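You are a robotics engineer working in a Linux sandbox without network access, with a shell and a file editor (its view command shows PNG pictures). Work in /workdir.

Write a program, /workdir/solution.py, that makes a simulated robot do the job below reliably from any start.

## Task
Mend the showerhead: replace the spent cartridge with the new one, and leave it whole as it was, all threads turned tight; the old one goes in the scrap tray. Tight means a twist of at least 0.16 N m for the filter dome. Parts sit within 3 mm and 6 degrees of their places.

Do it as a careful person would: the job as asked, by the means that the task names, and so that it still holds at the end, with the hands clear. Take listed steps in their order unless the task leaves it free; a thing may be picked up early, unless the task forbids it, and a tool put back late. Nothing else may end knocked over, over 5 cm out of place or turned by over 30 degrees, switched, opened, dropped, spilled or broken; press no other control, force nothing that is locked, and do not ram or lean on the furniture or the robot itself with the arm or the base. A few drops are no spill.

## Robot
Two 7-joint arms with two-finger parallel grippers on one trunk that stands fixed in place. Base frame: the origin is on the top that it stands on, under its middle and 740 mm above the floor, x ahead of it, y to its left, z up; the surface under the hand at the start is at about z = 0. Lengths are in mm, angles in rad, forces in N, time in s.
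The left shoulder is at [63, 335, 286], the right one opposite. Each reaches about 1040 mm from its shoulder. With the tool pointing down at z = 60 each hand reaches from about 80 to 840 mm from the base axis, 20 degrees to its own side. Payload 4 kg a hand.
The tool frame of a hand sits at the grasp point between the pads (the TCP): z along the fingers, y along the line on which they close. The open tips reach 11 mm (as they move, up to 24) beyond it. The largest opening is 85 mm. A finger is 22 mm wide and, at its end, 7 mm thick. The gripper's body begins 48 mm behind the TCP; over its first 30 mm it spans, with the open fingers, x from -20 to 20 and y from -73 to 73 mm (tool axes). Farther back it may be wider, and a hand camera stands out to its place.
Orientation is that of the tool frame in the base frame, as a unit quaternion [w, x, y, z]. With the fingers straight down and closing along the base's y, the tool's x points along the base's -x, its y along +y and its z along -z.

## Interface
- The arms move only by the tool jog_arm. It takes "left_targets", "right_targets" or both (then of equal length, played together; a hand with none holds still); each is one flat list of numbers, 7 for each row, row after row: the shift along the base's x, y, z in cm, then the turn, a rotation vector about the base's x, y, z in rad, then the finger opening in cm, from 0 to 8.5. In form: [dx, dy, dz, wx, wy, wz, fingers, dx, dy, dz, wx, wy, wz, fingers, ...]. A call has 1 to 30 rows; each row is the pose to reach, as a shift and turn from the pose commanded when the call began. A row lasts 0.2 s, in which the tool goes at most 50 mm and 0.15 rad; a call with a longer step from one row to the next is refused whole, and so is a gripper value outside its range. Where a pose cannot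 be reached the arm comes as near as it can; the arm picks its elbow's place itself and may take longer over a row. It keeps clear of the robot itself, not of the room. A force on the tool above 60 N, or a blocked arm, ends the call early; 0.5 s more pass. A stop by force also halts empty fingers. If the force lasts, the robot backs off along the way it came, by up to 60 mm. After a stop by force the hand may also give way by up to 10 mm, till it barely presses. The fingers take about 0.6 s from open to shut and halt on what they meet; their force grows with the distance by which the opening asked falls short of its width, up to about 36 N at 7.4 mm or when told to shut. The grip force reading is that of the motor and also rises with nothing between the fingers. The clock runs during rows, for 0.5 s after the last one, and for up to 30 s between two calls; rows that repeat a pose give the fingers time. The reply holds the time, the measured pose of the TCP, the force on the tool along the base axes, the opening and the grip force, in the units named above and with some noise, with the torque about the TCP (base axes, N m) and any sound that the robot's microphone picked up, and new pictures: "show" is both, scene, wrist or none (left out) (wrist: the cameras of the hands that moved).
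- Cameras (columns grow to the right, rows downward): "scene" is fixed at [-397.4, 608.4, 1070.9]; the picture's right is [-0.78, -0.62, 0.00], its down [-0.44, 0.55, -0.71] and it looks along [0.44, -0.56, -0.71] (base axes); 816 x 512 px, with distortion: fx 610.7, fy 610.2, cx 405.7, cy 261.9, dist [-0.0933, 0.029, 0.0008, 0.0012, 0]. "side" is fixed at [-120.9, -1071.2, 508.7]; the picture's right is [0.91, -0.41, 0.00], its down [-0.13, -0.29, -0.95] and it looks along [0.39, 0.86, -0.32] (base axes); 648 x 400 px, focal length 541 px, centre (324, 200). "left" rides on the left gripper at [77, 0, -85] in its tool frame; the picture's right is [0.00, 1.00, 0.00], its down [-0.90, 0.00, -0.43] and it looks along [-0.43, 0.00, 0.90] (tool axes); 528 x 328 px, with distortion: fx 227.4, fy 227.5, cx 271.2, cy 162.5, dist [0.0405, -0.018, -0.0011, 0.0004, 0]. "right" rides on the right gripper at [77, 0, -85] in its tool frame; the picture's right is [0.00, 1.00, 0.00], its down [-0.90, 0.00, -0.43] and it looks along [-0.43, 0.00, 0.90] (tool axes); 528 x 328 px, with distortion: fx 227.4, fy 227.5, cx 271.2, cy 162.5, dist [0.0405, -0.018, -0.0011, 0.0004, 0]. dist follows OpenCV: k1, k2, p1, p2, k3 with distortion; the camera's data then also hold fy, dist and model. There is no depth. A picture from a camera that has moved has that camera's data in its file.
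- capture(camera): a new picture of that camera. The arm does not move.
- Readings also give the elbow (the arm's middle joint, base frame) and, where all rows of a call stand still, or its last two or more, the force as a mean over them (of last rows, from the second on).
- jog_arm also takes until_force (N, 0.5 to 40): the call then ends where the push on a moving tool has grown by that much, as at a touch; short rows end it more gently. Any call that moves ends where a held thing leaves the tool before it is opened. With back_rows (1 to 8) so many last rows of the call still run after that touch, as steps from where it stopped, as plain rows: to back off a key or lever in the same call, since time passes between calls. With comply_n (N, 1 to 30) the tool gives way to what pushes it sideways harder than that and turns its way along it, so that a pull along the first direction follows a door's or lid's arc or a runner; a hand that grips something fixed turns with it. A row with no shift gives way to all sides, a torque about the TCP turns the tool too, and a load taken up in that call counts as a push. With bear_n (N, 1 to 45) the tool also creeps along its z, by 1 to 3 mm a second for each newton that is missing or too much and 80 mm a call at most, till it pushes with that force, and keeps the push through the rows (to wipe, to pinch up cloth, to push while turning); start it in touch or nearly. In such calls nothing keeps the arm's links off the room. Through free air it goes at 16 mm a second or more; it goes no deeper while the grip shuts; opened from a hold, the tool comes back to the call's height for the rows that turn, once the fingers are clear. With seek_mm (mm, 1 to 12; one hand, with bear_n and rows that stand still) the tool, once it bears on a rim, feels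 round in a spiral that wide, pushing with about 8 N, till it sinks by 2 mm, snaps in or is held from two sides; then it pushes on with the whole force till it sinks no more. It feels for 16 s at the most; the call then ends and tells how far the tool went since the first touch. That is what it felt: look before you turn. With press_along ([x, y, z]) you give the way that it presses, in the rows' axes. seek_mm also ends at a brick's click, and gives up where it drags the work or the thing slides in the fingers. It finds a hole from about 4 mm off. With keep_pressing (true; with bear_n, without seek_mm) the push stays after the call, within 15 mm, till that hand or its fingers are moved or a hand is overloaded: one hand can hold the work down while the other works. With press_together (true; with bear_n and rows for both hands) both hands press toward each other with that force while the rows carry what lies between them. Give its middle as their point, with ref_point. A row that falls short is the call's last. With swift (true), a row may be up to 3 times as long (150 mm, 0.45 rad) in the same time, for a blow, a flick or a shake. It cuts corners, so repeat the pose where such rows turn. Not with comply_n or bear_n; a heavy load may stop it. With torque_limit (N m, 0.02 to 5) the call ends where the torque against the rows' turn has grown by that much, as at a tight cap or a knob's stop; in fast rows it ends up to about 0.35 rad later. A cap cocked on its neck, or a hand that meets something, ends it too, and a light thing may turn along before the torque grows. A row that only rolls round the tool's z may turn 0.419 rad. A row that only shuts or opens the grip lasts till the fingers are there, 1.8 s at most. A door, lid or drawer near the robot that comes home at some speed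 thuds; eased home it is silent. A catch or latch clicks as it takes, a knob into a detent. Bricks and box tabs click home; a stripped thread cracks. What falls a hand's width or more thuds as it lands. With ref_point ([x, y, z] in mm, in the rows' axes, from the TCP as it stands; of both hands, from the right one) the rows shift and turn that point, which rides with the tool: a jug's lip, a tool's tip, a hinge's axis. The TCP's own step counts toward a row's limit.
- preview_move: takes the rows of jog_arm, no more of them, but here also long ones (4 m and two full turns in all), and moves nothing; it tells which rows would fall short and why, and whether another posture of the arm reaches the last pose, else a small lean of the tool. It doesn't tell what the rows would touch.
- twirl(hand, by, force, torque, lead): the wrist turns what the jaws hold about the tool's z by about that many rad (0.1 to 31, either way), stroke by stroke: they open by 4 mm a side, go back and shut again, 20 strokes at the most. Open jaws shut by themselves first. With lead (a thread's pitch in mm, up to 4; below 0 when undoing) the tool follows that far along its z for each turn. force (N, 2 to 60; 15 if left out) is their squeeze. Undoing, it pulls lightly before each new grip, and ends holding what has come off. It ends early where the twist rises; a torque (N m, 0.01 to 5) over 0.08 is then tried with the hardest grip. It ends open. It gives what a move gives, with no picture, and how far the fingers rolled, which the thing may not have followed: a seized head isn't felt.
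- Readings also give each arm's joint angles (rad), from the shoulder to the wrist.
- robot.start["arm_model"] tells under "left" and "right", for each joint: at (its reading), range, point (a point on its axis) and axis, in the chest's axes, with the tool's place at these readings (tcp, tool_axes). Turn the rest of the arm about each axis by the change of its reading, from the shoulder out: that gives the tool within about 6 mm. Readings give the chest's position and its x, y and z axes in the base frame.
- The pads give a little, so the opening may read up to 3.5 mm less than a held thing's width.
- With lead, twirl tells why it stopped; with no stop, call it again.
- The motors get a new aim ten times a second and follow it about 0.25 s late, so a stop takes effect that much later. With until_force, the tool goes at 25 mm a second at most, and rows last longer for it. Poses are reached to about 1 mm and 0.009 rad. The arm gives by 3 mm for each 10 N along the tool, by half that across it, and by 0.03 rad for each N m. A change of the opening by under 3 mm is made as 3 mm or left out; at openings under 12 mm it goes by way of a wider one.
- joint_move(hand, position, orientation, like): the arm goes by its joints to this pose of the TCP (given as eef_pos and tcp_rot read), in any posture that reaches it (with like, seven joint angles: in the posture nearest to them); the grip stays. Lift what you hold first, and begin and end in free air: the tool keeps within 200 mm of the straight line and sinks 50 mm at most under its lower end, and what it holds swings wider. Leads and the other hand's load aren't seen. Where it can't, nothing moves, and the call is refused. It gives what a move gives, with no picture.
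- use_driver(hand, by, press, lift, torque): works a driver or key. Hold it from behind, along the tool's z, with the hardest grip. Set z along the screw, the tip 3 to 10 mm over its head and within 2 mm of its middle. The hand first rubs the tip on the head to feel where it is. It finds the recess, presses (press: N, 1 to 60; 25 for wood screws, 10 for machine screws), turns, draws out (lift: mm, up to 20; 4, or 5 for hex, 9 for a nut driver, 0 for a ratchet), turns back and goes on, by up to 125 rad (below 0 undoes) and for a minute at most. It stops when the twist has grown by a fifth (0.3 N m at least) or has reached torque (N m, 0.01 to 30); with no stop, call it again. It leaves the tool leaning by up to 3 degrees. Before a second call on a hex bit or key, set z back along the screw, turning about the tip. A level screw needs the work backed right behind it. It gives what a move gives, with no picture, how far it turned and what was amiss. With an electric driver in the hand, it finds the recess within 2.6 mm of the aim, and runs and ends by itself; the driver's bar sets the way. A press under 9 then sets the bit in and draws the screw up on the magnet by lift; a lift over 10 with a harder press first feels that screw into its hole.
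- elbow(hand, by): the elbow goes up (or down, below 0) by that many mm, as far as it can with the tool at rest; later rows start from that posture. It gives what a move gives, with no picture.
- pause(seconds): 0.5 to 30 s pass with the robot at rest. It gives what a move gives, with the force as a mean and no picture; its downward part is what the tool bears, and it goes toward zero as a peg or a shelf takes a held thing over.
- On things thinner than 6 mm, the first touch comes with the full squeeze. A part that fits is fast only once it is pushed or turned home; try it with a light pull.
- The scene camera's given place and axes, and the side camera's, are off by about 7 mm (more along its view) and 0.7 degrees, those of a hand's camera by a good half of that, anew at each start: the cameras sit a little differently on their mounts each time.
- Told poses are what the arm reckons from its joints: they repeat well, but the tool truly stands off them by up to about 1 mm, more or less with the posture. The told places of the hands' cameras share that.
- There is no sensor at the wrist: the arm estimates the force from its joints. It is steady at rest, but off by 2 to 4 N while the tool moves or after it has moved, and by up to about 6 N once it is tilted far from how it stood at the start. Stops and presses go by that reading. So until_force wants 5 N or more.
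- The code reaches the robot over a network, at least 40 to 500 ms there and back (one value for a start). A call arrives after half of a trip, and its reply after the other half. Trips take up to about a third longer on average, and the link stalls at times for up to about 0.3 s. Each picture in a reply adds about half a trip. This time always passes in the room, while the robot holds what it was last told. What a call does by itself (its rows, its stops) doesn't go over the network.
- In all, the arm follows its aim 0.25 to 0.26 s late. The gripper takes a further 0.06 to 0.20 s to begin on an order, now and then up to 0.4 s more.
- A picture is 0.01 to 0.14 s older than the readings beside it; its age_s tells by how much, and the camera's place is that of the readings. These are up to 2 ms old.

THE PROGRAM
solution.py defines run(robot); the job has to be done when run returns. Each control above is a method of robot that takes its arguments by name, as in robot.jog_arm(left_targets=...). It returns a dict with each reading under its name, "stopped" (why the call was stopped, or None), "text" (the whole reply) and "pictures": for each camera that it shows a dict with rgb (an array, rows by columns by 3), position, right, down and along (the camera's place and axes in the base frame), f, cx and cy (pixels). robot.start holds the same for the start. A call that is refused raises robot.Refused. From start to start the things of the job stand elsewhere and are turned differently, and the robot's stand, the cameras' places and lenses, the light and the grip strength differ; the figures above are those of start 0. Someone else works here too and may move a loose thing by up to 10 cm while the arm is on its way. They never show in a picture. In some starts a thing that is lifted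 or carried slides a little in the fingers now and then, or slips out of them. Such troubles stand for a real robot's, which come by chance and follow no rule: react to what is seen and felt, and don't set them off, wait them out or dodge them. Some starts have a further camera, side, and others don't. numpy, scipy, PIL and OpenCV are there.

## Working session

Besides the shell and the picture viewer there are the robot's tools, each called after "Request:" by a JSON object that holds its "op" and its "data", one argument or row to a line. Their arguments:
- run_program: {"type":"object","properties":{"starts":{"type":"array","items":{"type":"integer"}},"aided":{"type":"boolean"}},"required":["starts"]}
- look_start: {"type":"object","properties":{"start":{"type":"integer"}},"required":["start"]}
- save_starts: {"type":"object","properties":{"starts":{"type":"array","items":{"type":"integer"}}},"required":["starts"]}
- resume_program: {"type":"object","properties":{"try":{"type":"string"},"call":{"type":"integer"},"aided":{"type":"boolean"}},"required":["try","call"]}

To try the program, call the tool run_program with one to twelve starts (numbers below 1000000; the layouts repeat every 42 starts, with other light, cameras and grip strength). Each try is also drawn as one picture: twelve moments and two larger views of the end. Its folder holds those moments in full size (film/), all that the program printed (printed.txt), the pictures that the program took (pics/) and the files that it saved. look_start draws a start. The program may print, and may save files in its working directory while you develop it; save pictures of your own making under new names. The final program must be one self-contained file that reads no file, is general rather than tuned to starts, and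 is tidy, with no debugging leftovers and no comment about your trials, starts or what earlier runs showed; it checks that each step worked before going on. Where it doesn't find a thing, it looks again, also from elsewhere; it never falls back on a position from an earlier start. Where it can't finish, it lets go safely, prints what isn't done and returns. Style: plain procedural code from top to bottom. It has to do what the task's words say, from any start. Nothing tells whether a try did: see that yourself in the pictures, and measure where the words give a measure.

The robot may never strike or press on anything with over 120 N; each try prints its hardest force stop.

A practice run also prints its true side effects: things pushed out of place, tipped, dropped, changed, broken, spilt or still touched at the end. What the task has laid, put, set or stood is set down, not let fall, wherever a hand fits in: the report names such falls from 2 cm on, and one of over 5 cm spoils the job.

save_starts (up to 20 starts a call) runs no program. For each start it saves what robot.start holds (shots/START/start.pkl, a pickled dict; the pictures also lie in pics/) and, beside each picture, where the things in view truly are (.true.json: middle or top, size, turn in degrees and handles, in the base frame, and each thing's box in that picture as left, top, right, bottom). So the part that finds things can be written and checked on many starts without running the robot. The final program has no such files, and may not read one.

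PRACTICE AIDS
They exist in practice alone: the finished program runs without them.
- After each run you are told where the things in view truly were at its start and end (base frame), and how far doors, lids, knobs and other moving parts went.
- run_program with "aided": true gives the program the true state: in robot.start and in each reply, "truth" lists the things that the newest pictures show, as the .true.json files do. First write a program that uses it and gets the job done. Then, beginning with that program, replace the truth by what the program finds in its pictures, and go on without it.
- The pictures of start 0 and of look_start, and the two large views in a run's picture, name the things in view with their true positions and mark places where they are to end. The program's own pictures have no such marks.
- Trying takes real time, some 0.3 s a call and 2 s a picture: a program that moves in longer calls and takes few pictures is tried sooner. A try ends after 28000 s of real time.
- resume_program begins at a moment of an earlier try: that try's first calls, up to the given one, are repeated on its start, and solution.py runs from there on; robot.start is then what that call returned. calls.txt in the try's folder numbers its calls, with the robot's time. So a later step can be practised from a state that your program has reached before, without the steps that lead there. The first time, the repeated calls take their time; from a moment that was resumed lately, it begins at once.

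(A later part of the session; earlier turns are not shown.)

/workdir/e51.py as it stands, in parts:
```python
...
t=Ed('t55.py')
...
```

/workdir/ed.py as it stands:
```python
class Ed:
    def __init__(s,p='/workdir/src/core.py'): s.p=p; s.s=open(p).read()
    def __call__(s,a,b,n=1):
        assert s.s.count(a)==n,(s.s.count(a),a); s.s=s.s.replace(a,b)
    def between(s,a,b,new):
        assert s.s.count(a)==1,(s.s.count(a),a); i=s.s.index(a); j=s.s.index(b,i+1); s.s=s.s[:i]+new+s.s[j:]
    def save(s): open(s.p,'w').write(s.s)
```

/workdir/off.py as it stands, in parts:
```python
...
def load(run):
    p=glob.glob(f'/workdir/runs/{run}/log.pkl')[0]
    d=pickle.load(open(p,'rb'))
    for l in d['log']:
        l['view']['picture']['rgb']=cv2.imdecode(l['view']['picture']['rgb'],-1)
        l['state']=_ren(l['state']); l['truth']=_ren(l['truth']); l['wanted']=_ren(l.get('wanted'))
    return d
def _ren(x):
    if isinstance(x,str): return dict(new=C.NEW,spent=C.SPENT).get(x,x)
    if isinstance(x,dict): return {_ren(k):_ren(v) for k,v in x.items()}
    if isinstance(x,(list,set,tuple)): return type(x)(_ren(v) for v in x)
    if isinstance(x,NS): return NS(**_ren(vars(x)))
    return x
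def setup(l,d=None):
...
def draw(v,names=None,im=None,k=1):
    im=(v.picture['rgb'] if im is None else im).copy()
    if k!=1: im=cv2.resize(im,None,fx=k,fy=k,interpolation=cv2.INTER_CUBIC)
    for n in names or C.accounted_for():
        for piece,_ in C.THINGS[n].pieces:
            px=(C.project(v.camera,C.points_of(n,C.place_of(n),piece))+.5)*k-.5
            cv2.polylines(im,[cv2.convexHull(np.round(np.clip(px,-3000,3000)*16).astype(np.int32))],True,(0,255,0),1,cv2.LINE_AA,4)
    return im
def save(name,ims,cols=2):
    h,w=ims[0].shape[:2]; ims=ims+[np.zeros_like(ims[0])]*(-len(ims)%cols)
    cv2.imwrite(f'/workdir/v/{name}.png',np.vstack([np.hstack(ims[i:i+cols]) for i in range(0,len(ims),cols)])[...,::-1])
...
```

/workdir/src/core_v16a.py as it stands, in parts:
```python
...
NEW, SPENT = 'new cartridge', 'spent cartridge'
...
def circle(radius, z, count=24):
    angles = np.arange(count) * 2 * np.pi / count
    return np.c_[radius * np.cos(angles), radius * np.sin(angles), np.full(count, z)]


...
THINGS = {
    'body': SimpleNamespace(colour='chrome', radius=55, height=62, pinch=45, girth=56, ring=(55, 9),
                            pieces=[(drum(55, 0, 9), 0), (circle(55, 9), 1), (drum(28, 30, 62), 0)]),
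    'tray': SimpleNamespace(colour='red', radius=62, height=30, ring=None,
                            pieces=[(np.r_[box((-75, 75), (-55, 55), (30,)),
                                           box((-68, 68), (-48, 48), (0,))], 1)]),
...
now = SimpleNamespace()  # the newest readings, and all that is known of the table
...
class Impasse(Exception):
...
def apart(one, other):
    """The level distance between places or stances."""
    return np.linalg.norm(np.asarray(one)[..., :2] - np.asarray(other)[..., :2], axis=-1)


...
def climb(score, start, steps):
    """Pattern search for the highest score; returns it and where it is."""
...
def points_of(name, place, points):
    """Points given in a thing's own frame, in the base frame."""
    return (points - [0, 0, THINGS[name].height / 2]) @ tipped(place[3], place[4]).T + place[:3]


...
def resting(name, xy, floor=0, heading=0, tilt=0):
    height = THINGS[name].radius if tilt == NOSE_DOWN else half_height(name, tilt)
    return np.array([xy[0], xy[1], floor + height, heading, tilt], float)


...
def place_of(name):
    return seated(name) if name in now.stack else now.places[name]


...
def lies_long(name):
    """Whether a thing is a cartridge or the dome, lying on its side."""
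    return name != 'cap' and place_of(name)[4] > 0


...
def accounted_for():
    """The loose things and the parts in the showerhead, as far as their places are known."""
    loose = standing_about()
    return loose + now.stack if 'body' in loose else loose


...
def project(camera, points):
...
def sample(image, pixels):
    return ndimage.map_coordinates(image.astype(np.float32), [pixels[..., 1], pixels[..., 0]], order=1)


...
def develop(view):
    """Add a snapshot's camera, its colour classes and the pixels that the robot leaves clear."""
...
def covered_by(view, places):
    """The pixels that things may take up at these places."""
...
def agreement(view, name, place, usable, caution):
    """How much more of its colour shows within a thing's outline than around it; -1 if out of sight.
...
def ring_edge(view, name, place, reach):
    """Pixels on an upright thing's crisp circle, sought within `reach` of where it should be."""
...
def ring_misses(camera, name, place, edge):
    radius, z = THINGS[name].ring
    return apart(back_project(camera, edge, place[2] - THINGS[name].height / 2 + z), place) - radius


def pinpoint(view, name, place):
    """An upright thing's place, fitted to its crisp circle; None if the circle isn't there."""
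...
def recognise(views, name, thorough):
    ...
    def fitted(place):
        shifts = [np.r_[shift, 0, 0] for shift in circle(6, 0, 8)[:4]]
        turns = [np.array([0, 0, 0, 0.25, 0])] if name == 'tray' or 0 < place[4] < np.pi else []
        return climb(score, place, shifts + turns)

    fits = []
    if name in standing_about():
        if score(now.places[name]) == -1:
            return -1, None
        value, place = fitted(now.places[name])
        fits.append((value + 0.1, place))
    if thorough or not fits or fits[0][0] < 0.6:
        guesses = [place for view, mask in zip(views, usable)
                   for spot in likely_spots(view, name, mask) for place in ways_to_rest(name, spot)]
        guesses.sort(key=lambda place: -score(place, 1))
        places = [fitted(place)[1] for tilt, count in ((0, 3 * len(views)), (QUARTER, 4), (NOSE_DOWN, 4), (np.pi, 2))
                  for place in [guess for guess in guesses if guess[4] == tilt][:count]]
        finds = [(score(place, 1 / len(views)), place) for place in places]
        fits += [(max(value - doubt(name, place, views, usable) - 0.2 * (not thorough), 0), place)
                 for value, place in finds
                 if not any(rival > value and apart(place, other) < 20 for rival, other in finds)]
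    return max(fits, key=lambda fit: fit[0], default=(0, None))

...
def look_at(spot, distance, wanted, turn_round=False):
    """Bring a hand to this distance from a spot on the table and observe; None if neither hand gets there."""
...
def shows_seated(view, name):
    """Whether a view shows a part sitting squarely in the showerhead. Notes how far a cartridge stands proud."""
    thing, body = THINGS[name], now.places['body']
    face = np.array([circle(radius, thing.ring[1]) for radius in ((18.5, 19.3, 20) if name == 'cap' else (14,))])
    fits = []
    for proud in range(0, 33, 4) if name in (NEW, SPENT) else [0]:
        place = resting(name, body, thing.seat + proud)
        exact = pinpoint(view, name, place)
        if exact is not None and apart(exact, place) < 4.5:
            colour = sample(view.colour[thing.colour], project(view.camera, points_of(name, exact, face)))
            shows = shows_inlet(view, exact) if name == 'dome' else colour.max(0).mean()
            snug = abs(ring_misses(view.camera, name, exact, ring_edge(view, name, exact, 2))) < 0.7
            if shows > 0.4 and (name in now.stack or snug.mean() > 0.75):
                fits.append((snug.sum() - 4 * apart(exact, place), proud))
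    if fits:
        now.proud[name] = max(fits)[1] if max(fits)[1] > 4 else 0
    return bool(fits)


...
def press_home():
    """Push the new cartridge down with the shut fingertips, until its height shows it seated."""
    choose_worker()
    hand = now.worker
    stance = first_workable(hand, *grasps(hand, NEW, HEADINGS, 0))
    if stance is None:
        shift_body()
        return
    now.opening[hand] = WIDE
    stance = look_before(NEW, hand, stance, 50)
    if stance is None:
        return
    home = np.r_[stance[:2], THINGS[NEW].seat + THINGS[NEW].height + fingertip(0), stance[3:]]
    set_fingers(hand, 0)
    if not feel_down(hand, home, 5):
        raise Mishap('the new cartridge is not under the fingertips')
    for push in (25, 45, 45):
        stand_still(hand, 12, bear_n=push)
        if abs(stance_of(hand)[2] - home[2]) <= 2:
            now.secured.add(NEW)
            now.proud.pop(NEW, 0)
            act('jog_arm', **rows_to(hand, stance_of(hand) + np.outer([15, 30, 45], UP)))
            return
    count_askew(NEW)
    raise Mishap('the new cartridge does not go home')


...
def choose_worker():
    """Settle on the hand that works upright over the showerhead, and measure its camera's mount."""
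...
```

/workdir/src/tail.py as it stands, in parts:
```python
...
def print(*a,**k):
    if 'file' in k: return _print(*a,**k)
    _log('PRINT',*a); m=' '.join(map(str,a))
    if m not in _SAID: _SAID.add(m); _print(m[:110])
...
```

```bash
cd /workdir && cat > t58.py <<'EOF'
from off import *
run=sys.argv[1]; idx=[int(a) for a in sys.argv[2:]]
d=load(run); ims=[]
for i in idx:
    l=d['log'][i]; v=setup(l,d); C.develop(v)
    im=draw(v); cv2.putText(im,str(i),(5,20),0,0.7,(255,255,0),2); ims.append(im)
    print(i,{k:(t['centre'],t['tilt']) for k,t in l['truth'].items() if k not in('tray','body')})
save('a',ims,3)
EOF
python3 t58.py 060_start378 38 39 40 41 42 44 46 50 53
```

```text
38 {'new cartridge': ([340.0, 190.0, 57.0], 179), 'dome': ([260.0, 70.0, 42.0], 0)}
39 {}
40 {}
41 {}
42 {'new cartridge': ([257.0, -142.0, 126.0], 180), 'dome': ([260.0, 70.0, 42.0], 0)}
44 {'new cartridge': ([241.0, -136.0, 77.0], 123), 'cap': ([60.0, -170.0, 7.0], 0), 'dome': ([260.0, 70.0, 42.0], 0)}
46 {'new cartridge': ([241.0, -136.0, 77.0], 123), 'cap': ([60.0, -170.0, 7.0], 0), 'dome': ([260.0, 70.0, 42.0], 0), 'spent cartridge': ([83.0, 151.0, 37.0], 0)}
50 {'new cartridge': ([241.0, -137.0, 77.0], 122), 'cap': ([249.0, -140.0, 115.0], 1), 'dome': ([260.0, 70.0, 42.0], 0)}
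53 {'new cartridge': ([246.0, -138.0, 79.0], 100), 'cap': ([81.0, -150.0, 7.0], 0), 'dome': ([260.0, 70.0, 42.0], 0), 'spent cartridge': ([83.0, 151.0, 37.0], 0)}
```

View /workdir/v/a.png

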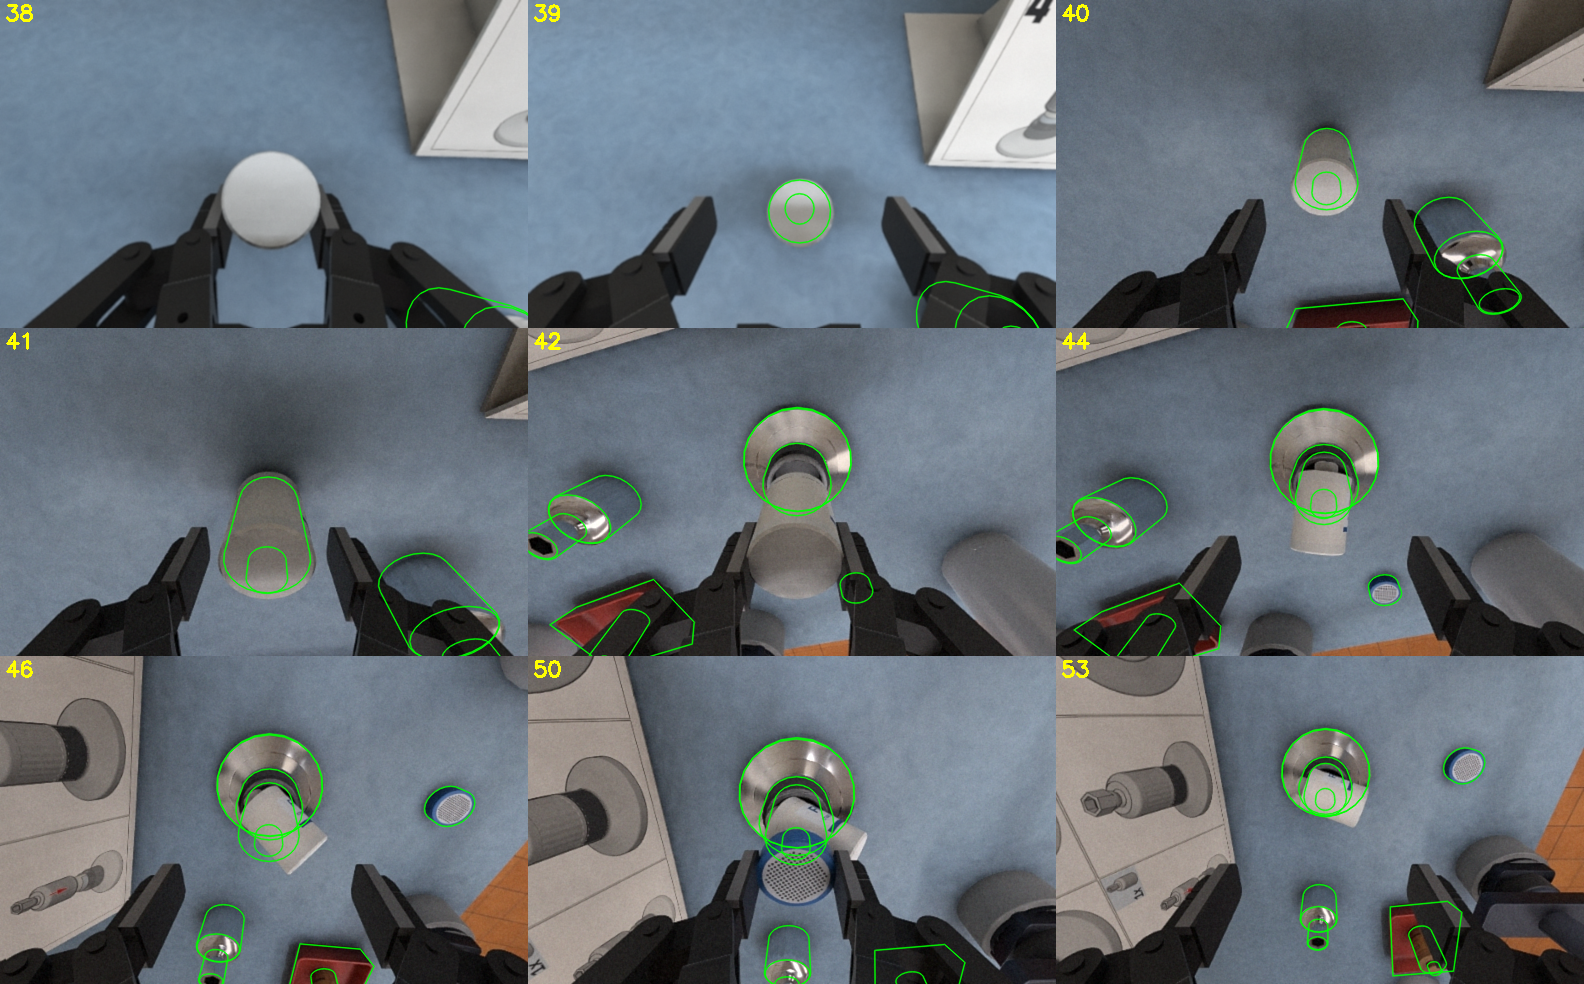

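```bash
cd /workdir; python3 - <<'EOF'
from off import *
d=load('060_start378')
for i in range(30,40):
    l=d['log'][i]; t=l['truth'].get(C.NEW); print(i,l['time'],l['wanted'],t, l['state']['places'][C.NEW], l['state']['held'] is not None)
EOF
ls runs | wc -l; ls runs/*/log.pkl | wc -l; du -sh runs; nproc; free -g | head -2
```

```text
30 313.5 None {'name': 'new cartridge', 'centre': [246.0, -320.0, 33.0], 'size': [41.0, 41.0, 66.0], 'yaw': 23.0, 'tilt': 0, 'foot_top_z': [0.0, 66.0]} [ 246.6  -320.01   33.      0.      0.  ] False
31 337.2 new cartridge {'name': 'new cartridge', 'centre': [322.0, -217.0, 21.0], 'size': [41.0, 41.0, 66.0], 'yaw': 38.0, 'tilt': 90, 'foot_top_z': [-8.0, 49.0]} [ 323.37 -203.15   33.      0.      0.  ] False
32 339.1 body {'name': 'new cartridge', 'centre': [322.0, -217.0, 21.0], 'size': [41.0, 41.0, 66.0], 'yaw': 38.0, 'tilt': 90, 'foot_top_z': [-8.0, 49.0]} [ 328.64 -224.88   20.5    -0.91    1.57] False
33 342.7 new cartridge {'name': 'new cartridge', 'centre': [322.0, -217.0, 21.0], 'size': [41.0, 41.0, 66.0], 'yaw': 38.0, 'tilt': 90, 'foot_top_z': [-8.0, 49.0]} [ 328.64 -224.88   20.5    -0.91    1.57] False
34 346.4 None {'name': 'new cartridge', 'centre': [322.0, -217.0, 21.0], 'size': [41.0, 41.0, 66.0], 'yaw': 38.0, 'tilt': 90, 'foot_top_z': [-8.0, 49.0]} [ 327.36 -224.35   20.5    -0.91    1.57] False
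35 351.9 table {'name': 'new cartridge', 'centre': [218.0, -281.0, 50.0], 'size': [41.0, 41.0, 66.0], 'yaw': 15.0, 'tilt': 90, 'foot_top_z': [21.0, 79.0]} [ 328.11 -224.35   20.5    -0.91    1.57] True
36 359.5 new cartridge {'name': 'new cartridge', 'centre': [218.0, -281.0, 21.0], 'size': [41.0, 41.0, 66.0], 'yaw': 15.0, 'tilt': 90, 'foot_top_z': [-8.0, 49.0]} [ 220.02 -291.29   20.5    -1.32    1.57] False
37 372.2 new cartridge {'name': 'new cartridge', 'centre': [218.0, -281.0, 21.0], 'size': [41.0, 41.0, 66.0], 'yaw': 15.0, 'tilt': 90, 'foot_top_z': [-8.0, 49.0]} [ 220.55 -289.57   20.5    -1.32    1.57] False
38 385.8 table {'name': 'new cartridge', 'centre': [340.0, 190.0, 57.0], 'size': [41.0, 41.0, 66.0], 'yaw': 144.0, 'tilt': 179, 'foot_top_z': [23.0, 90.0]} [ 219.49 -287.76   20.5    -1.28    1.57] True
39 394.3 new cartridge None [340.78 189.46  33.     0.     0.  ] False
318
223
6.7G	runs
2
               total        used        free      shared  buff/cache   available
Mem:               3           0           3           0           0           3
```

```bash
cd /workdir && python3 t58.py 060_start378 29 30 31 32 33 34 35 36 37 >/dev/null; grep -E "OBS#(29|3[0-9]) " runs/060_start378/log.txt | cut -c1-200
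```

```text
[ 309.9] OBS#29 l new cartridge body[251.6, -129.2, 31.0, 0.0, 0.0] err[1.6, 9.8] tilt0 cap[61.3, -169.3, 7.0, 0.0, 0.0] err[1.3, 0.7] tilt0 new cartridge[246.6, -320.0, 33.0, 0.0, 0.0] err[0.6, -0.0]
[ 313.5] OBS#30 l None new cartridge[246.0, -319.7, 33.0, 0.0, 0.0] err[-0.0, 0.3] tilt0 lost  stack [] 0.1s
[ 337.2] OBS#31 l new cartridge body[250.1, -139.5, 31.0, 0.0, 0.0] err[0.1, -0.5] tilt0 cap[59.3, -169.8, 7.0, 0.0, 0.0] err[-0.7, 0.2] tilt0 new cartridge[328.6, -224.9, 20.5, -0.9, 1.6] err[6.6, -7
[ 339.1] OBS#32 l body body[250.2, -139.7, 31.0, 0.0, 0.0] err[0.2, -0.7] tilt0 cap[58.5, -169.8, 7.0, 0.0, 0.0] err[-1.5, 0.2] tilt0 dome[262.5, 70.9, 41.5, 0.0, 0.0] err[2.5, 0.9] tilt0 spent cartri
[ 342.7] OBS#33 l new cartridge new cartridge[327.4, -224.3, 20.5, -0.9, 1.6] err[5.4, -7.3] tilt90 lost  stack [] 0.4s
[ 346.4] OBS#34 l None new cartridge[328.1, -224.3, 20.5, -0.9, 1.6] err[6.1, -7.3] tilt90 lost  stack [] 0.1s
[ 351.9] OBS#35 l table  lost  stack [] 0.1s
[ 359.5] OBS#36 l new cartridge new cartridge[220.5, -289.6, 20.5, -1.3, 1.6] err[2.5, -8.6] tilt90 lost  stack [] 0.3s
[ 372.2] OBS#37 r new cartridge new cartridge[219.5, -287.8, 20.5, -1.3, 1.6] err[1.5, -6.8] tilt90 lost  stack [] 0.6s
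[ 385.8] OBS#38 r table  lost  stack [] 0.1s
[ 394.3] OBS#39 r new cartridge new cartridge[339.1, 187.8, 33.0, 0.0, 0.0] lost  stack [] 0.3s
```

View /workdir/v/a.png

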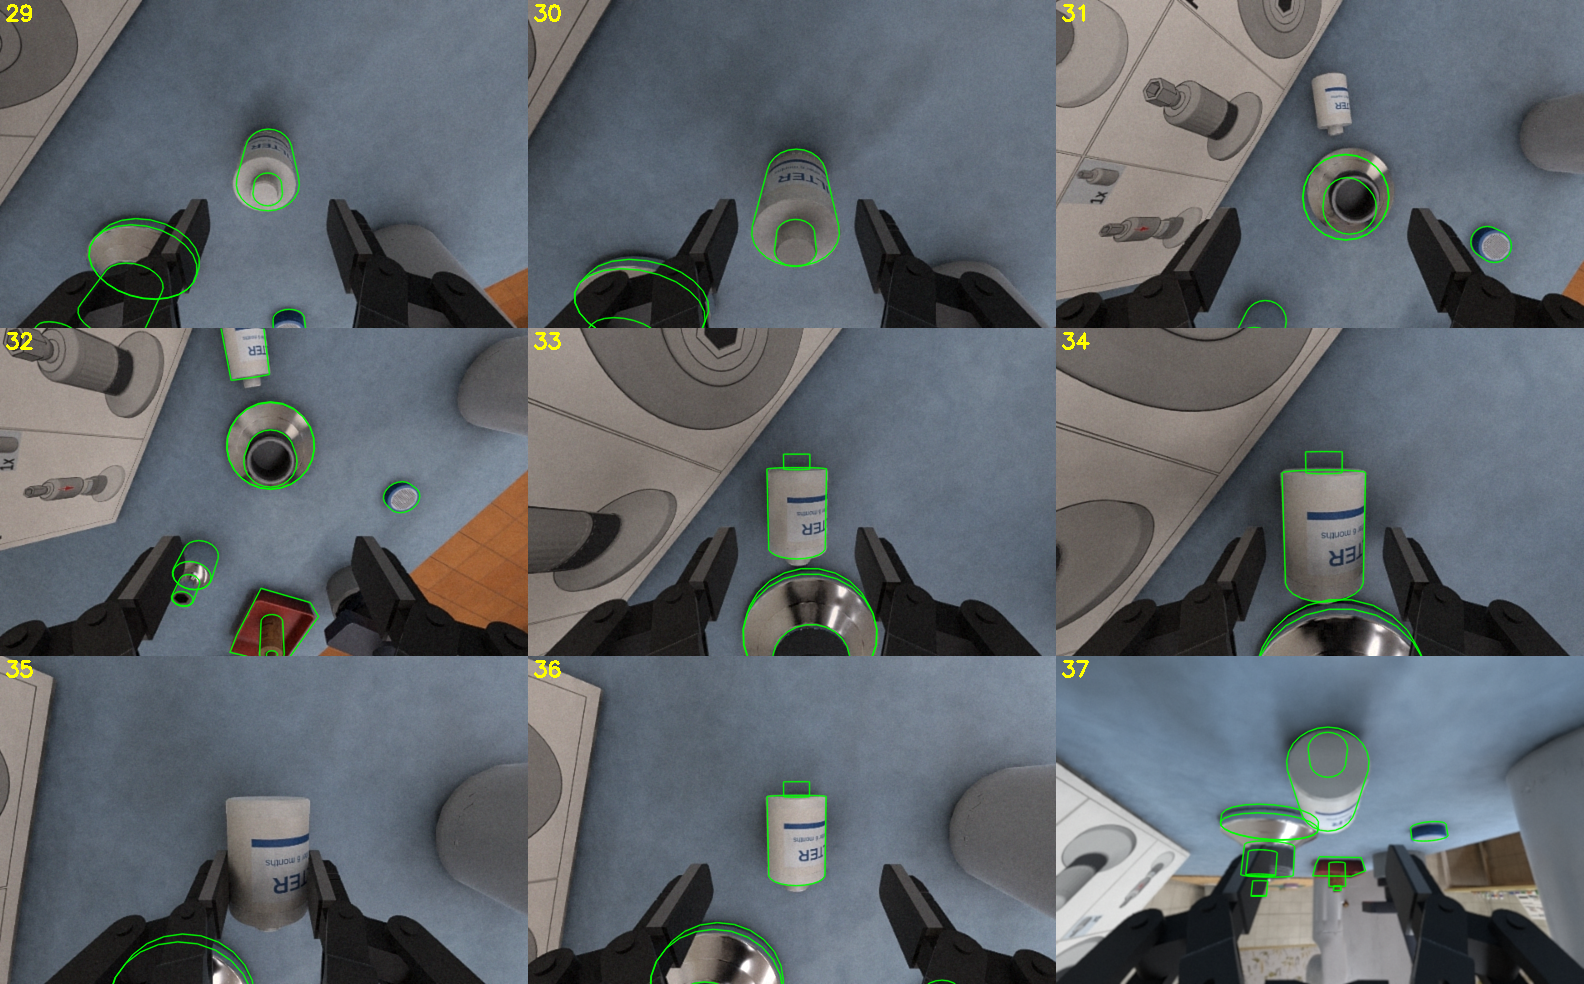

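```bash
cd /workdir && cat > t59.py <<'EOF'
# collect observations: lying NEW on the table; NEW in/at socket
import pickle,glob,numpy as np,off
from off import C,_ren
lying=[];sock=[]
for p in sorted(glob.glob('runs/*/log.pkl')):
    try: d=pickle.load(open(p,'rb'))
    except Exception as e: continue
    if not isinstance(d,dict) or 'log' not in d: continue
    for i,l in enumerate(d['log']):
        if 'truth' not in l or 'state' not in l: continue
        tr=_ren(l['truth']); st=_ren(l['state']); t=tr.get(C.NEW)
        if not st.get('mount') or l['view']['hand'] not in st['mount'] or not st.get('places') or st.get('askew') is None: continue
        held=st.get('held')
        rec=dict(run=p[5:-8],i=i,view=l['view'],truth=tr,state=st,wanted=_ren(l.get('wanted')))
        if t and abs(t['tilt']-90)<8 and t['centre'][2]<27 and not (held and held.name==C.NEW): lying.append(rec)
        if not held and st['stack'] and st['stack'][-1] in (C.NEW,C.SPENT) and rec['wanted']=='body' : sock.append(rec)
print(len(lying),len(sock))
pickle.dump(lying,open('t59_lying.pkl','wb')); pickle.dump(sock,open('t59_sock.pkl','wb'))
EOF
time python3 t59.py; ls -la t59*.pkl
```

```text
207 720
-rw-r--r-- 1 agent agent  49610616 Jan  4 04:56 t59_lying.pkl
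-rw-r--r-- 1 agent agent 169566814 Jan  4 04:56 t59_sock.pkl
real	0m8.347s
user	0m2.942s
sys	0m2.414s
```

```bash
cd /workdir && cat > t60.py <<'EOF'
# end-for-end margin for the lying new cartridge
from off import *
R=pickle.load(open('t59_lying.pkl','rb')); rows=[]
for l in R:
    l['view']['picture']['rgb']=cv2.imdecode(l['view']['picture']['rgb'],-1)
    v=setup(l); 
    try: C.develop(v)
    except Exception as e: continue
    t=l['truth'][C.NEW]; name=C.NEW
    if name in now.stack: now.stack.remove(name)
    others={o:C.place_of(o) for o in C.accounted_for() if o not in(name,'tray')}
    usable=v.clear&~C.covered_by(v,others)
    sc=lambda p:C.agreement(v,name,p,usable,0)
    steps=[np.r_[s,0,0] for s in C.circle(6,0,8)[:4]]+[np.array([0,0,0,.25,0])]
    h=np.radians(t['yaw'])+np.pi/2
    f=[C.climb(sc,C.resting(name,t['centre'],0,hh,C.QUARTER),steps) for hh in(h,h+np.pi)]
    if min(f[0][0],f[1][0])<0.5: continue
    e=[C.apart(p,t['centre']) for _,p in f]; k=int(np.argmin(e))
    if e[k]>4 or e[1-k]<6: continue
    p=f[k][1]; ray=v.camera.position-p[:3]; dist=np.linalg.norm(ray); ax=ray@[np.cos(p[3]),np.sin(p[3]),0]/dist
    rows.append((f[k][0]-f[1-k][0],dist,ax,f[k][0],l['run'],l['i']))
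    l['view']['picture']['rgb']=None
rows.sort()
print(len(rows))
for r in rows[:30]+rows[30::8]: print('%.3f d%3.0f ax%5.2f s%.2f %s %d'%r)
EOF
python3 t60.py
```

```text
114
-0.072 d152 ax 0.17 s0.52 060_start378 95
-0.052 d361 ax-0.59 s0.52 060_start378 86
-0.016 d101 ax 0.98 s0.52 044_start307 20
-0.012 d360 ax-0.21 s0.51 060_start378 92
-0.009 d344 ax-0.57 s0.86 035_start243 34
-0.006 d139 ax-0.92 s0.94 035_start243 37
-0.005 d342 ax-0.56 s0.91 042_start241 59
-0.002 d140 ax-0.92 s0.94 035_start243 40
-0.002 d142 ax 0.81 s0.85 059_start375 42
-0.001 d141 ax 0.90 s0.94 059_start370 43
-0.001 d139 ax 0.90 s0.84 059_start374 59
-0.001 d139 ax 0.89 s0.85 059_start374 50
-0.000 d148 ax-0.90 s0.91 060_start378 37
-0.000 d123 ax 0.91 s0.63 034_start223 45
-0.000 d124 ax 0.87 s0.90 059_start374 56
0.000 d160 ax-0.78 s0.95 035_start243 36
0.000 d149 ax 0.91 s0.81 059_start374 53
0.000 d132 ax 0.95 s0.73 042_start241 69
0.001 d354 ax 0.62 s0.86 035_start243 49
0.001 d144 ax 0.83 s0.80 034_start223 41
0.001 d155 ax 0.77 s0.90 035_start243 50
0.001 d401 ax-0.73 s0.52 060_start378 85
0.002 d125 ax 0.96 s0.51 034_start223 42
0.002 d136 ax 0.91 s0.88 060_start381 42
0.002 d150 ax 0.77 s0.85 034_start223 44
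0.003 d155 ax 0.75 s0.94 035_start241 55
0.003 d144 ax 0.91 s0.84 042_start241 65
0.003 d112 ax 0.91 s0.84 028_start91 41
0.003 d154 ax 0.76 s0.90 035_start243 47
0.003 d135 ax 0.90 s0.94 060_start380 33
0.003 d391 ax-0.69 s0.52 060_start378 93
0.005 d130 ax 0.89 s0.86 035_start241 56
0.012 d145 ax 0.89 s0.85 060_start379 42
0.024 d153 ax 0.68 s0.82 034_start223 40
0.033 d324 ax-0.46 s0.92 042_start241 57
0.040 d326 ax-0.45 s0.93 042_start241 42
0.065 d318 ax 0.41 s0.89 035_start243 45
0.096 d283 ax-0.20 s0.85 059_start370 41
0.102 d283 ax 0.28 s0.93 060_start376 44
0.110 d289 ax-0.08 s0.89 042_start241 50
0.124 d276 ax 0.12 s0.67 060_start378 90
```

```bash
cd /workdir && cat > t61.py <<'EOF'
# seat check features
from off import *
R=pickle.load(open('t59_sock.pkl','rb')); rows=[]
for l in R:
    enc=l['view']['picture']['rgb']; l['view']['picture']['rgb']=cv2.imdecode(enc,-1)
    v=setup(l); name=now.stack[-1]; t=l['truth'].get(name); b=l['truth'].get('body')
    if t and b:
        C.develop(v)
        body=C.resting('body',b['centre']); ex=C.pinpoint(v,'body',body); body=body if ex is None or now.holder else ex
        ok=t['tilt']<6 and C.apart(t['centre'],b['centre'])<4
        thing=C.THINGS[name]; fits=[]
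        for proud in range(0,33,4):
            place=C.resting(name,body,thing.seat+proud); exact=C.pinpoint(v,name,place)
            if exact is not None and C.apart(exact,place)<4.5:
                colour=C.sample(v.colour[thing.colour],C.project(v.camera,C.points_of(name,exact,C.circle(14,56))))
                snug=abs(C.ring_misses(v.camera,name,exact,C.ring_edge(v,name,exact,2)))<0.7
                if colour.mean()>0.4: fits.append((snug.sum()-4*C.apart(exact,place),proud,snug.sum(),snug.mean(),C.apart(exact,place),C.agreement(v,name,exact,v.clear&~C.covered_by(v,{'body':body})|C.covered_by(v,{name:exact})&v.clear,0)))
        rows.append((ok,name[:3],max(fits) if fits else (-99,0,0,0,0,0),t['centre'][2]-61,t['tilt'],l['run'],l['i'],bool(now.holder)))
    l['view']['picture']['rgb']=None
pickle.dump(rows,open('t61.pkl','wb'))
EOF
python3 t61.py; python3 - <<'EOF'
import pickle,numpy as np
rows=pickle.load(open('/workdir/t61.pkl','rb'))
f=lambda r:print(r[0],r[1],np.round(r[2],2).tolist(),*r[3:])
for nm in('new','spe'):
    good=[r for r in rows if r[0] and r[1]==nm]; bad=[r for r in rows if not r[0] and r[1]==nm]
    print(nm,len(good),len(bad))
    for r in sorted(good,key=lambda r:r[2][0])[:12]: f(r)
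    print(np.percentile([r[2] for r in good],[1,5,25,50,95],axis=0).round(2))
    for r in sorted(bad,key=lambda r:-r[2][0])[:22]: f(r)
EOF
```

```text
new 363 12
True new [20.59, 0.0, 28.0, 0.93, 1.85, 0.54] 0.0 0 035_start242 132 False
True new [23.07, 0.0, 29.0, 1.0, 1.48, 0.58] 0.0 0 046_start306 63 False
True new [29.95, 0.0, 42.0, 0.82, 3.01, 0.19] 0.0 0 054_start334 38 False
True new [30.97, 0.0, 37.0, 1.0, 1.51, 0.6] 0.0 0 046_start306 47 False
True new [37.75, 0.0, 41.0, 0.89, 0.81, 0.61] 0.0 0 029_start138 43 False
True new [41.4, 8.0, 44.0, 0.92, 0.65, 0.71] 9.0 0 032_start191 45 False
True new [41.6, 4.0, 49.0, 0.96, 1.85, 0.68] 3.0 0 034_start233 45 False
True new [42.0, 8.0, 51.0, 0.94, 2.25, 0.72] 6.0 0 030_start158 36 False
True new [42.79, 0.0, 47.0, 0.92, 1.05, 0.68] 0.0 0 046_start306 23 False
True new [42.89, 0.0, 47.0, 0.87, 1.03, 0.76] 0.0 1 042_start305 44 False
True new [43.0, 0.0, 46.0, 0.87, 0.75, 0.72] 0.0 0 039_start254 34 False
True new [43.33, 8.0, 53.0, 0.96, 2.42, 0.76] 6.0 0 042_start303 39 False
[[35.17  0.   41.62  0.84  0.11  0.14]
 [45.19  0.   51.    0.88  0.29  0.43]
 [53.87  0.   58.    0.93  0.59  0.71]
 [59.39  0.   63.    0.96  0.83  0.74]
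 [67.42  8.   71.    1.    2.04  0.79]]
False new [28.19, 24.0, 34.0, 0.62, 1.45, 0.31] 16.0 123 060_start378 46 False
False new [23.79, 32.0, 30.0, 0.59, 1.55, 0.31] 18.0 107 060_start378 74 False
False new [20.68, 32.0, 27.0, 0.47, 1.58, 0.34] 20.0 70 035_start241 44 False
False new [20.48, 32.0, 22.0, 0.33, 0.38, 0.37] 16.0 123 060_start378 45 False
False new [14.86, 0.0, 23.0, 0.57, 2.04, 0.31] 18.0 100 060_start378 53 False
False new [12.17, 32.0, 19.0, 0.33, 1.71, 0.42] 17.0 111 060_start378 67 False
False new [11.54, 32.0, 25.0, 0.45, 3.37, 0.31] 17.0 115 060_start378 60 False
False new [7.85, 0.0, 17.0, 0.45, 2.29, 0.04] -41.0 90 060_start378 86 False
False new [4.96, 0.0, 17.0, 0.41, 3.01, 0.08] 20.0 70 035_start241 45 False
False new [1.63, 20.0, 18.0, 0.56, 4.09, 0.39] 16.0 123 060_start378 44 False
False new [-4.53, 0.0, 13.0, 0.35, 4.38, -0.39] -41.0 90 044_start307 30 False
False new [-99, 0, 0, 0, 0, 0] -41.0 90 044_start307 37 False
spe 315 30
True spe [17.86, 0.0, 23.0, 0.7, 1.28, 0.63] 0.0 0 029_start149 23 True
True spe [20.86, 4.0, 38.0, 0.83, 4.28, 0.59] 0.0 0 026_start82 23 True
True spe [23.46, 24.0, 29.0, 0.97, 1.38, 0.76] 26.0 1 034_start228 40 False
True spe [25.54, 0.0, 34.0, 0.89, 2.11, 0.11] 0.0 0 029_start138 27 True
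True spe [25.84, 4.0, 35.0, 0.61, 2.29, 0.53] 0.0 0 028_start88 24 True
True spe [27.84, 28.0, 30.0, 0.62, 0.54, 0.82] 26.0 0 034_start228 59 False
True spe [27.88, 4.0, 38.0, 0.67, 2.53, 0.49] 0.0 0 031_start175 24 True
True spe [27.99, 4.0, 40.0, 0.77, 3.0, 0.5] 0.0 0 053_start351 25 True
True spe [28.38, 4.0, 40.0, 0.78, 2.91, 0.5] 0.0 0 042_start309 25 True
True spe [29.11, 28.0, 35.0, 1.0, 1.47, 0.7] 27.0 0 034_start228 31 False
True spe [29.18, 0.0, 39.0, 0.7, 2.46, 0.5] 0.0 1 042_start300 32 True
True spe [30.64, 24.0, 37.0, 0.64, 1.59, 0.81] 26.0 1 034_start228 35 False
[[25.58  0.   34.    0.66  0.13  0.25]
 [33.76  0.   40.    0.77  0.26  0.5 ]
 [47.98  0.   53.    0.9   0.58  0.57]
 [57.98  0.   63.    0.96  0.94  0.63]
 [69.93 28.   72.    1.    2.66  0.79]]
False spe [21.41, 16.0, 32.0, 0.59, 2.65, 0.46] 24.0 33 026_start79 59 False
False spe [20.13, 12.0, 23.0, 0.52, 0.72, 0.41] 24.0 33 026_start79 60 False
False spe [19.1, 0.0, 21.0, 0.52, 0.48, 0.42] 25.0 20 026_start79 36 False
False spe [18.94, 20.0, 28.0, 0.62, 2.26, 0.46] 25.0 27 026_start79 33 False
False spe [15.3, 16.0, 21.0, 0.5, 1.43, 0.42] 24.0 33 026_start79 56 False
False spe [14.95, 0.0, 20.0, 0.49, 1.26, 0.47] 25.0 22 026_start79 42 False
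False spe [12.71, 16.0, 29.0, 0.56, 4.07, 0.61] 25.0 26 035_start242 43 False
False spe [12.58, 20.0, 18.0, 0.41, 1.36, 0.33] 25.0 26 035_start242 51 False
False spe [12.43, 0.0, 23.0, 0.55, 2.64, 0.45] 25.0 16 026_start79 64 True
False spe [12.25, 20.0, 24.0, 0.52, 2.94, 0.37] 23.0 35 035_start242 38 False
False spe [12.08, 32.0, 25.0, 0.51, 3.23, 0.72] 25.0 20 026_start79 37 False
False spe [11.14, 20.0, 15.0, 0.43, 0.97, 0.47] 24.0 29 026_start79 46 False
False spe [11.12, 16.0, 18.0, 0.5, 1.72, 0.44] 24.0 29 026_start79 45 False
False spe [10.69, 20.0, 15.0, 0.36, 1.08, 0.49] 24.0 33 026_start79 57 False
False spe [10.15, 4.0, 22.0, 0.51, 2.96, 0.4] 25.0 19 026_start79 40 False
False spe [9.58, 8.0, 13.0, 0.33, 0.86, 0.43] 25.0 19 035_start242 56 True
False spe [7.72, 20.0, 16.0, 0.37, 2.07, 0.45] 24.0 30 026_start79 48 False
False spe [7.19, 0.0, 23.0, 0.52, 3.95, 0.54] 25.0 19 035_start242 55 False
False spe [6.59, 0.0, 12.0, 0.4, 1.35, 0.36] 24.0 29 026_start79 50 False
False spe [6.28, 0.0, 18.0, 0.42, 2.93, 0.34] 25.0 26 035_start242 41 False
False spe [5.98, 20.0, 14.0, 0.3, 2.0, 0.41] 24.0 33 026_start79 54 False
False spe [5.19, 0.0, 17.0, 0.45, 2.95, 0.4] 25.0 16 026_start79 63 False
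```

```bash
cd /workdir && python3 - <<'EOF'
from ed import *
rep=Ed()
rep("""        value, place = fitted(now.places[name])
        fits.append((value + 0.1, place))
""","""        value, place = fitted(now.places[name])
        fits.append((value + 0.1, place))
        if name == NEW and place[4]:  # only the nipple tells a lying cartridge's top from its foot
            value, place = fitted(np.r_[points_of(name, place, np.array([0, 0, 23])), place[3] + np.pi, place[4]])
            fits.append((value + 0.08, place))
""")
rep("""            if shows > 0.4 and (name in now.stack or snug.mean() > 0.75):
""","""            if shows > 0.4 and (snug.mean() > 0.72 or (name in now.stack and name != NEW)):
""")
rep("""    choose_worker()
    fast = name in now.stack""","""    choose_worker()
    if name == NEW and lies_long(name):  # from above it shows which end is which
        look_at(now.places[name], 210, None)
    fast = name in now.stack""")
rep.save()
EOF
awk '{t=substr($0,2,6)+0; if (t>=330 && t<=530) print substr($0,1,230)}' runs/060_start377/log.txt | grep -E "OBS|PRINT|lose|plan_move n|stopped" | sed -e 's/body\[[^]]*\] err\[[^]]*\] tilt0//; s/cap\[[^]]*\] err\[[^]]*\] tilt0//; s/dome\[[^]]*\] err\[[^]]*\] tilt0//' | head -50
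```

```text
[ 333.2] > lose spent cartridge
[ 333.2] < lose None 0.0s
[ 334.5] PRINT CHAOS spent base
[ 342.4] OBS#31 r spent cartridge new cartridge[254.9, -214.1, 33.0, 0.0, 0.0] err[3.9, 8.9] tilt0 spent cartridge[126.2, -378.1, 20.5, 0.2, 1.6] err[7.2, 4.9] tilt90 lost  stack [] 0.3s
[ 349.8] OBS#32 r body   new cartridge[254.6, -225.0, 33.0, 0.0, 0.0] err[3.6, -2.0] tilt0 lost  stack [] 0.2s
[ 368.8] < plan_move namespace(hand='right', grasp=array([ 145.15, -374.5 ,   32.44,    0.19,    0.55]), rise=45, pitch=0, goal='tray') 4.1s
[ 374.0] OBS#33 r spent cartridge spent cartridge[125.5, -381.8, 20.5, 0.2, 1.6] err[6.5, 1.2] tilt90 lost  stack [] 0.4s
[ 381.5] > lose spent cartridge
[ 381.5] < lose None 0.0s
[ 381.5]   jog_ r 3  [ 144.   -377.9    62.      0.18    0.55] w 32.1 F [-0.5, 0.0, 1.6] Mz -0.25 e -12   stopped in row 3 (right hand): the held thing left the tool; the comma
[ 381.5] PRINT the spent cartridge slipped out of the fingers
[ 388.4] OBS#34 r spent cartridge  new cartridge[250.9, -220.9, 33.0, 0.0, 0.0] err[-0.1, 2.1] tilt0 spent cartridge[133.6, -382.6, 33.0, 0.0, 0.0] err[12.6, 0.4] tilt90 lost 
[ 391.6] OBS#35 r body  spent cartridge[129.3, -372.3, 33.0, 0.0, 0.0] err[8.3, 10.7] tilt90 lost  stack [] 0.1s
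[ 393.8] < plan_move namespace(hand='right', grasp=array([ 135.66, -375.99,   55.94,   -0.52,    0.55]), rise=45, pitch=0, goal='tray') 0.6s
[ 397.5] OBS#36 r spent cartridge spent cartridge[117.9, -382.3, 20.5, -3.0, 1.6] err[-3.1, 0.7] tilt90 lost  stack [] 0.4s
[ 427.6] OBS#37 r spent cartridge spent cartridge[119.5, -379.7, 20.5, -3.0, 1.6] err[-1.5, 3.3] tilt90 lost  stack [] 0.4s
[ 432.8] > lose spent cartridge
[ 432.8] < lose None 0.0s
[ 432.8] PRINT the fingers did not close on the spent cartridge
[ 440.2] OBS#38 r spent cartridge new cartridge[253.0, -215.8, 33.0, 0.0, 0.0] err[2.0, 7.2] tilt0 lost {'spent cartridge'} stack [] 0.4s
[ 445.1] OBS#39 r spent cartridge  lost {'spent cartridge'} stack [] 0.3s
[ 447.7] OBS#40 r spent cartridge   new cartridge[249.3, -220.6, 33.0, 0.0, 0.0] err[-1.7, 2.4] tilt0 lost {'spent cart
[ 454.6] OBS#41 r spent cartridge   new cartridge[256.9, -222.2, 33.0, 0.0, 0.0] err[5.9, 0.8] tilt0 tray[155.6, 56.9, 15
[ 459.3] OBS#42 r spent cartridge  lost {'spent cartridge'} stack [] 0.1s
[ 476.3] OBS#43 r spent cartridge  lost {'spent cartridge'} stack [] 0.1s
[ 483.1] OBS#44 r spent cartridge  lost {'spent cartridge'} stack [] 0.1s
[ 487.1] OBS#45 r spent cartridge   tray[152.4, 51.6, 15.0, -2.1, 0.0] err[0.4, -0.4] tilt0 lost {'spent cartridge'} s
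[ 493.9] OBS#46 r spent cartridge  lost {'spent cartridge'} stack [] 0.1s
[ 496.7] OBS#47 r spent cartridge  lost {'spent cartridge'} stack [] 0.1s
[ 515.4] OBS#48 r spent cartridge  lost {'spent cartridge'} stack [] 0.3s
[ 521.7] OBS#49 r spent cartridge  lost {'spent cartridge'} stack [] 0.3s
[ 526.1] OBS#50 r spent cartridge  lost {'spent cartridge'} stack [] 0.3s
[ 527.2] OBS#51 r spent cartridge  lost {'spent cartridge'} stack [] 0.3s
[ 528.8] OBS#52 r spent cartridge  lost {'spent cartridge'} stack [] 0.3s
[ 528.8] PRINT Stopped: the spent cartridge is nowhere to be seen. Not done: put the spent cartridge in the scrap tray; put the new cartridge on the showerhead; press the new cartridge home; put the cap on the showerhead; put the 
```

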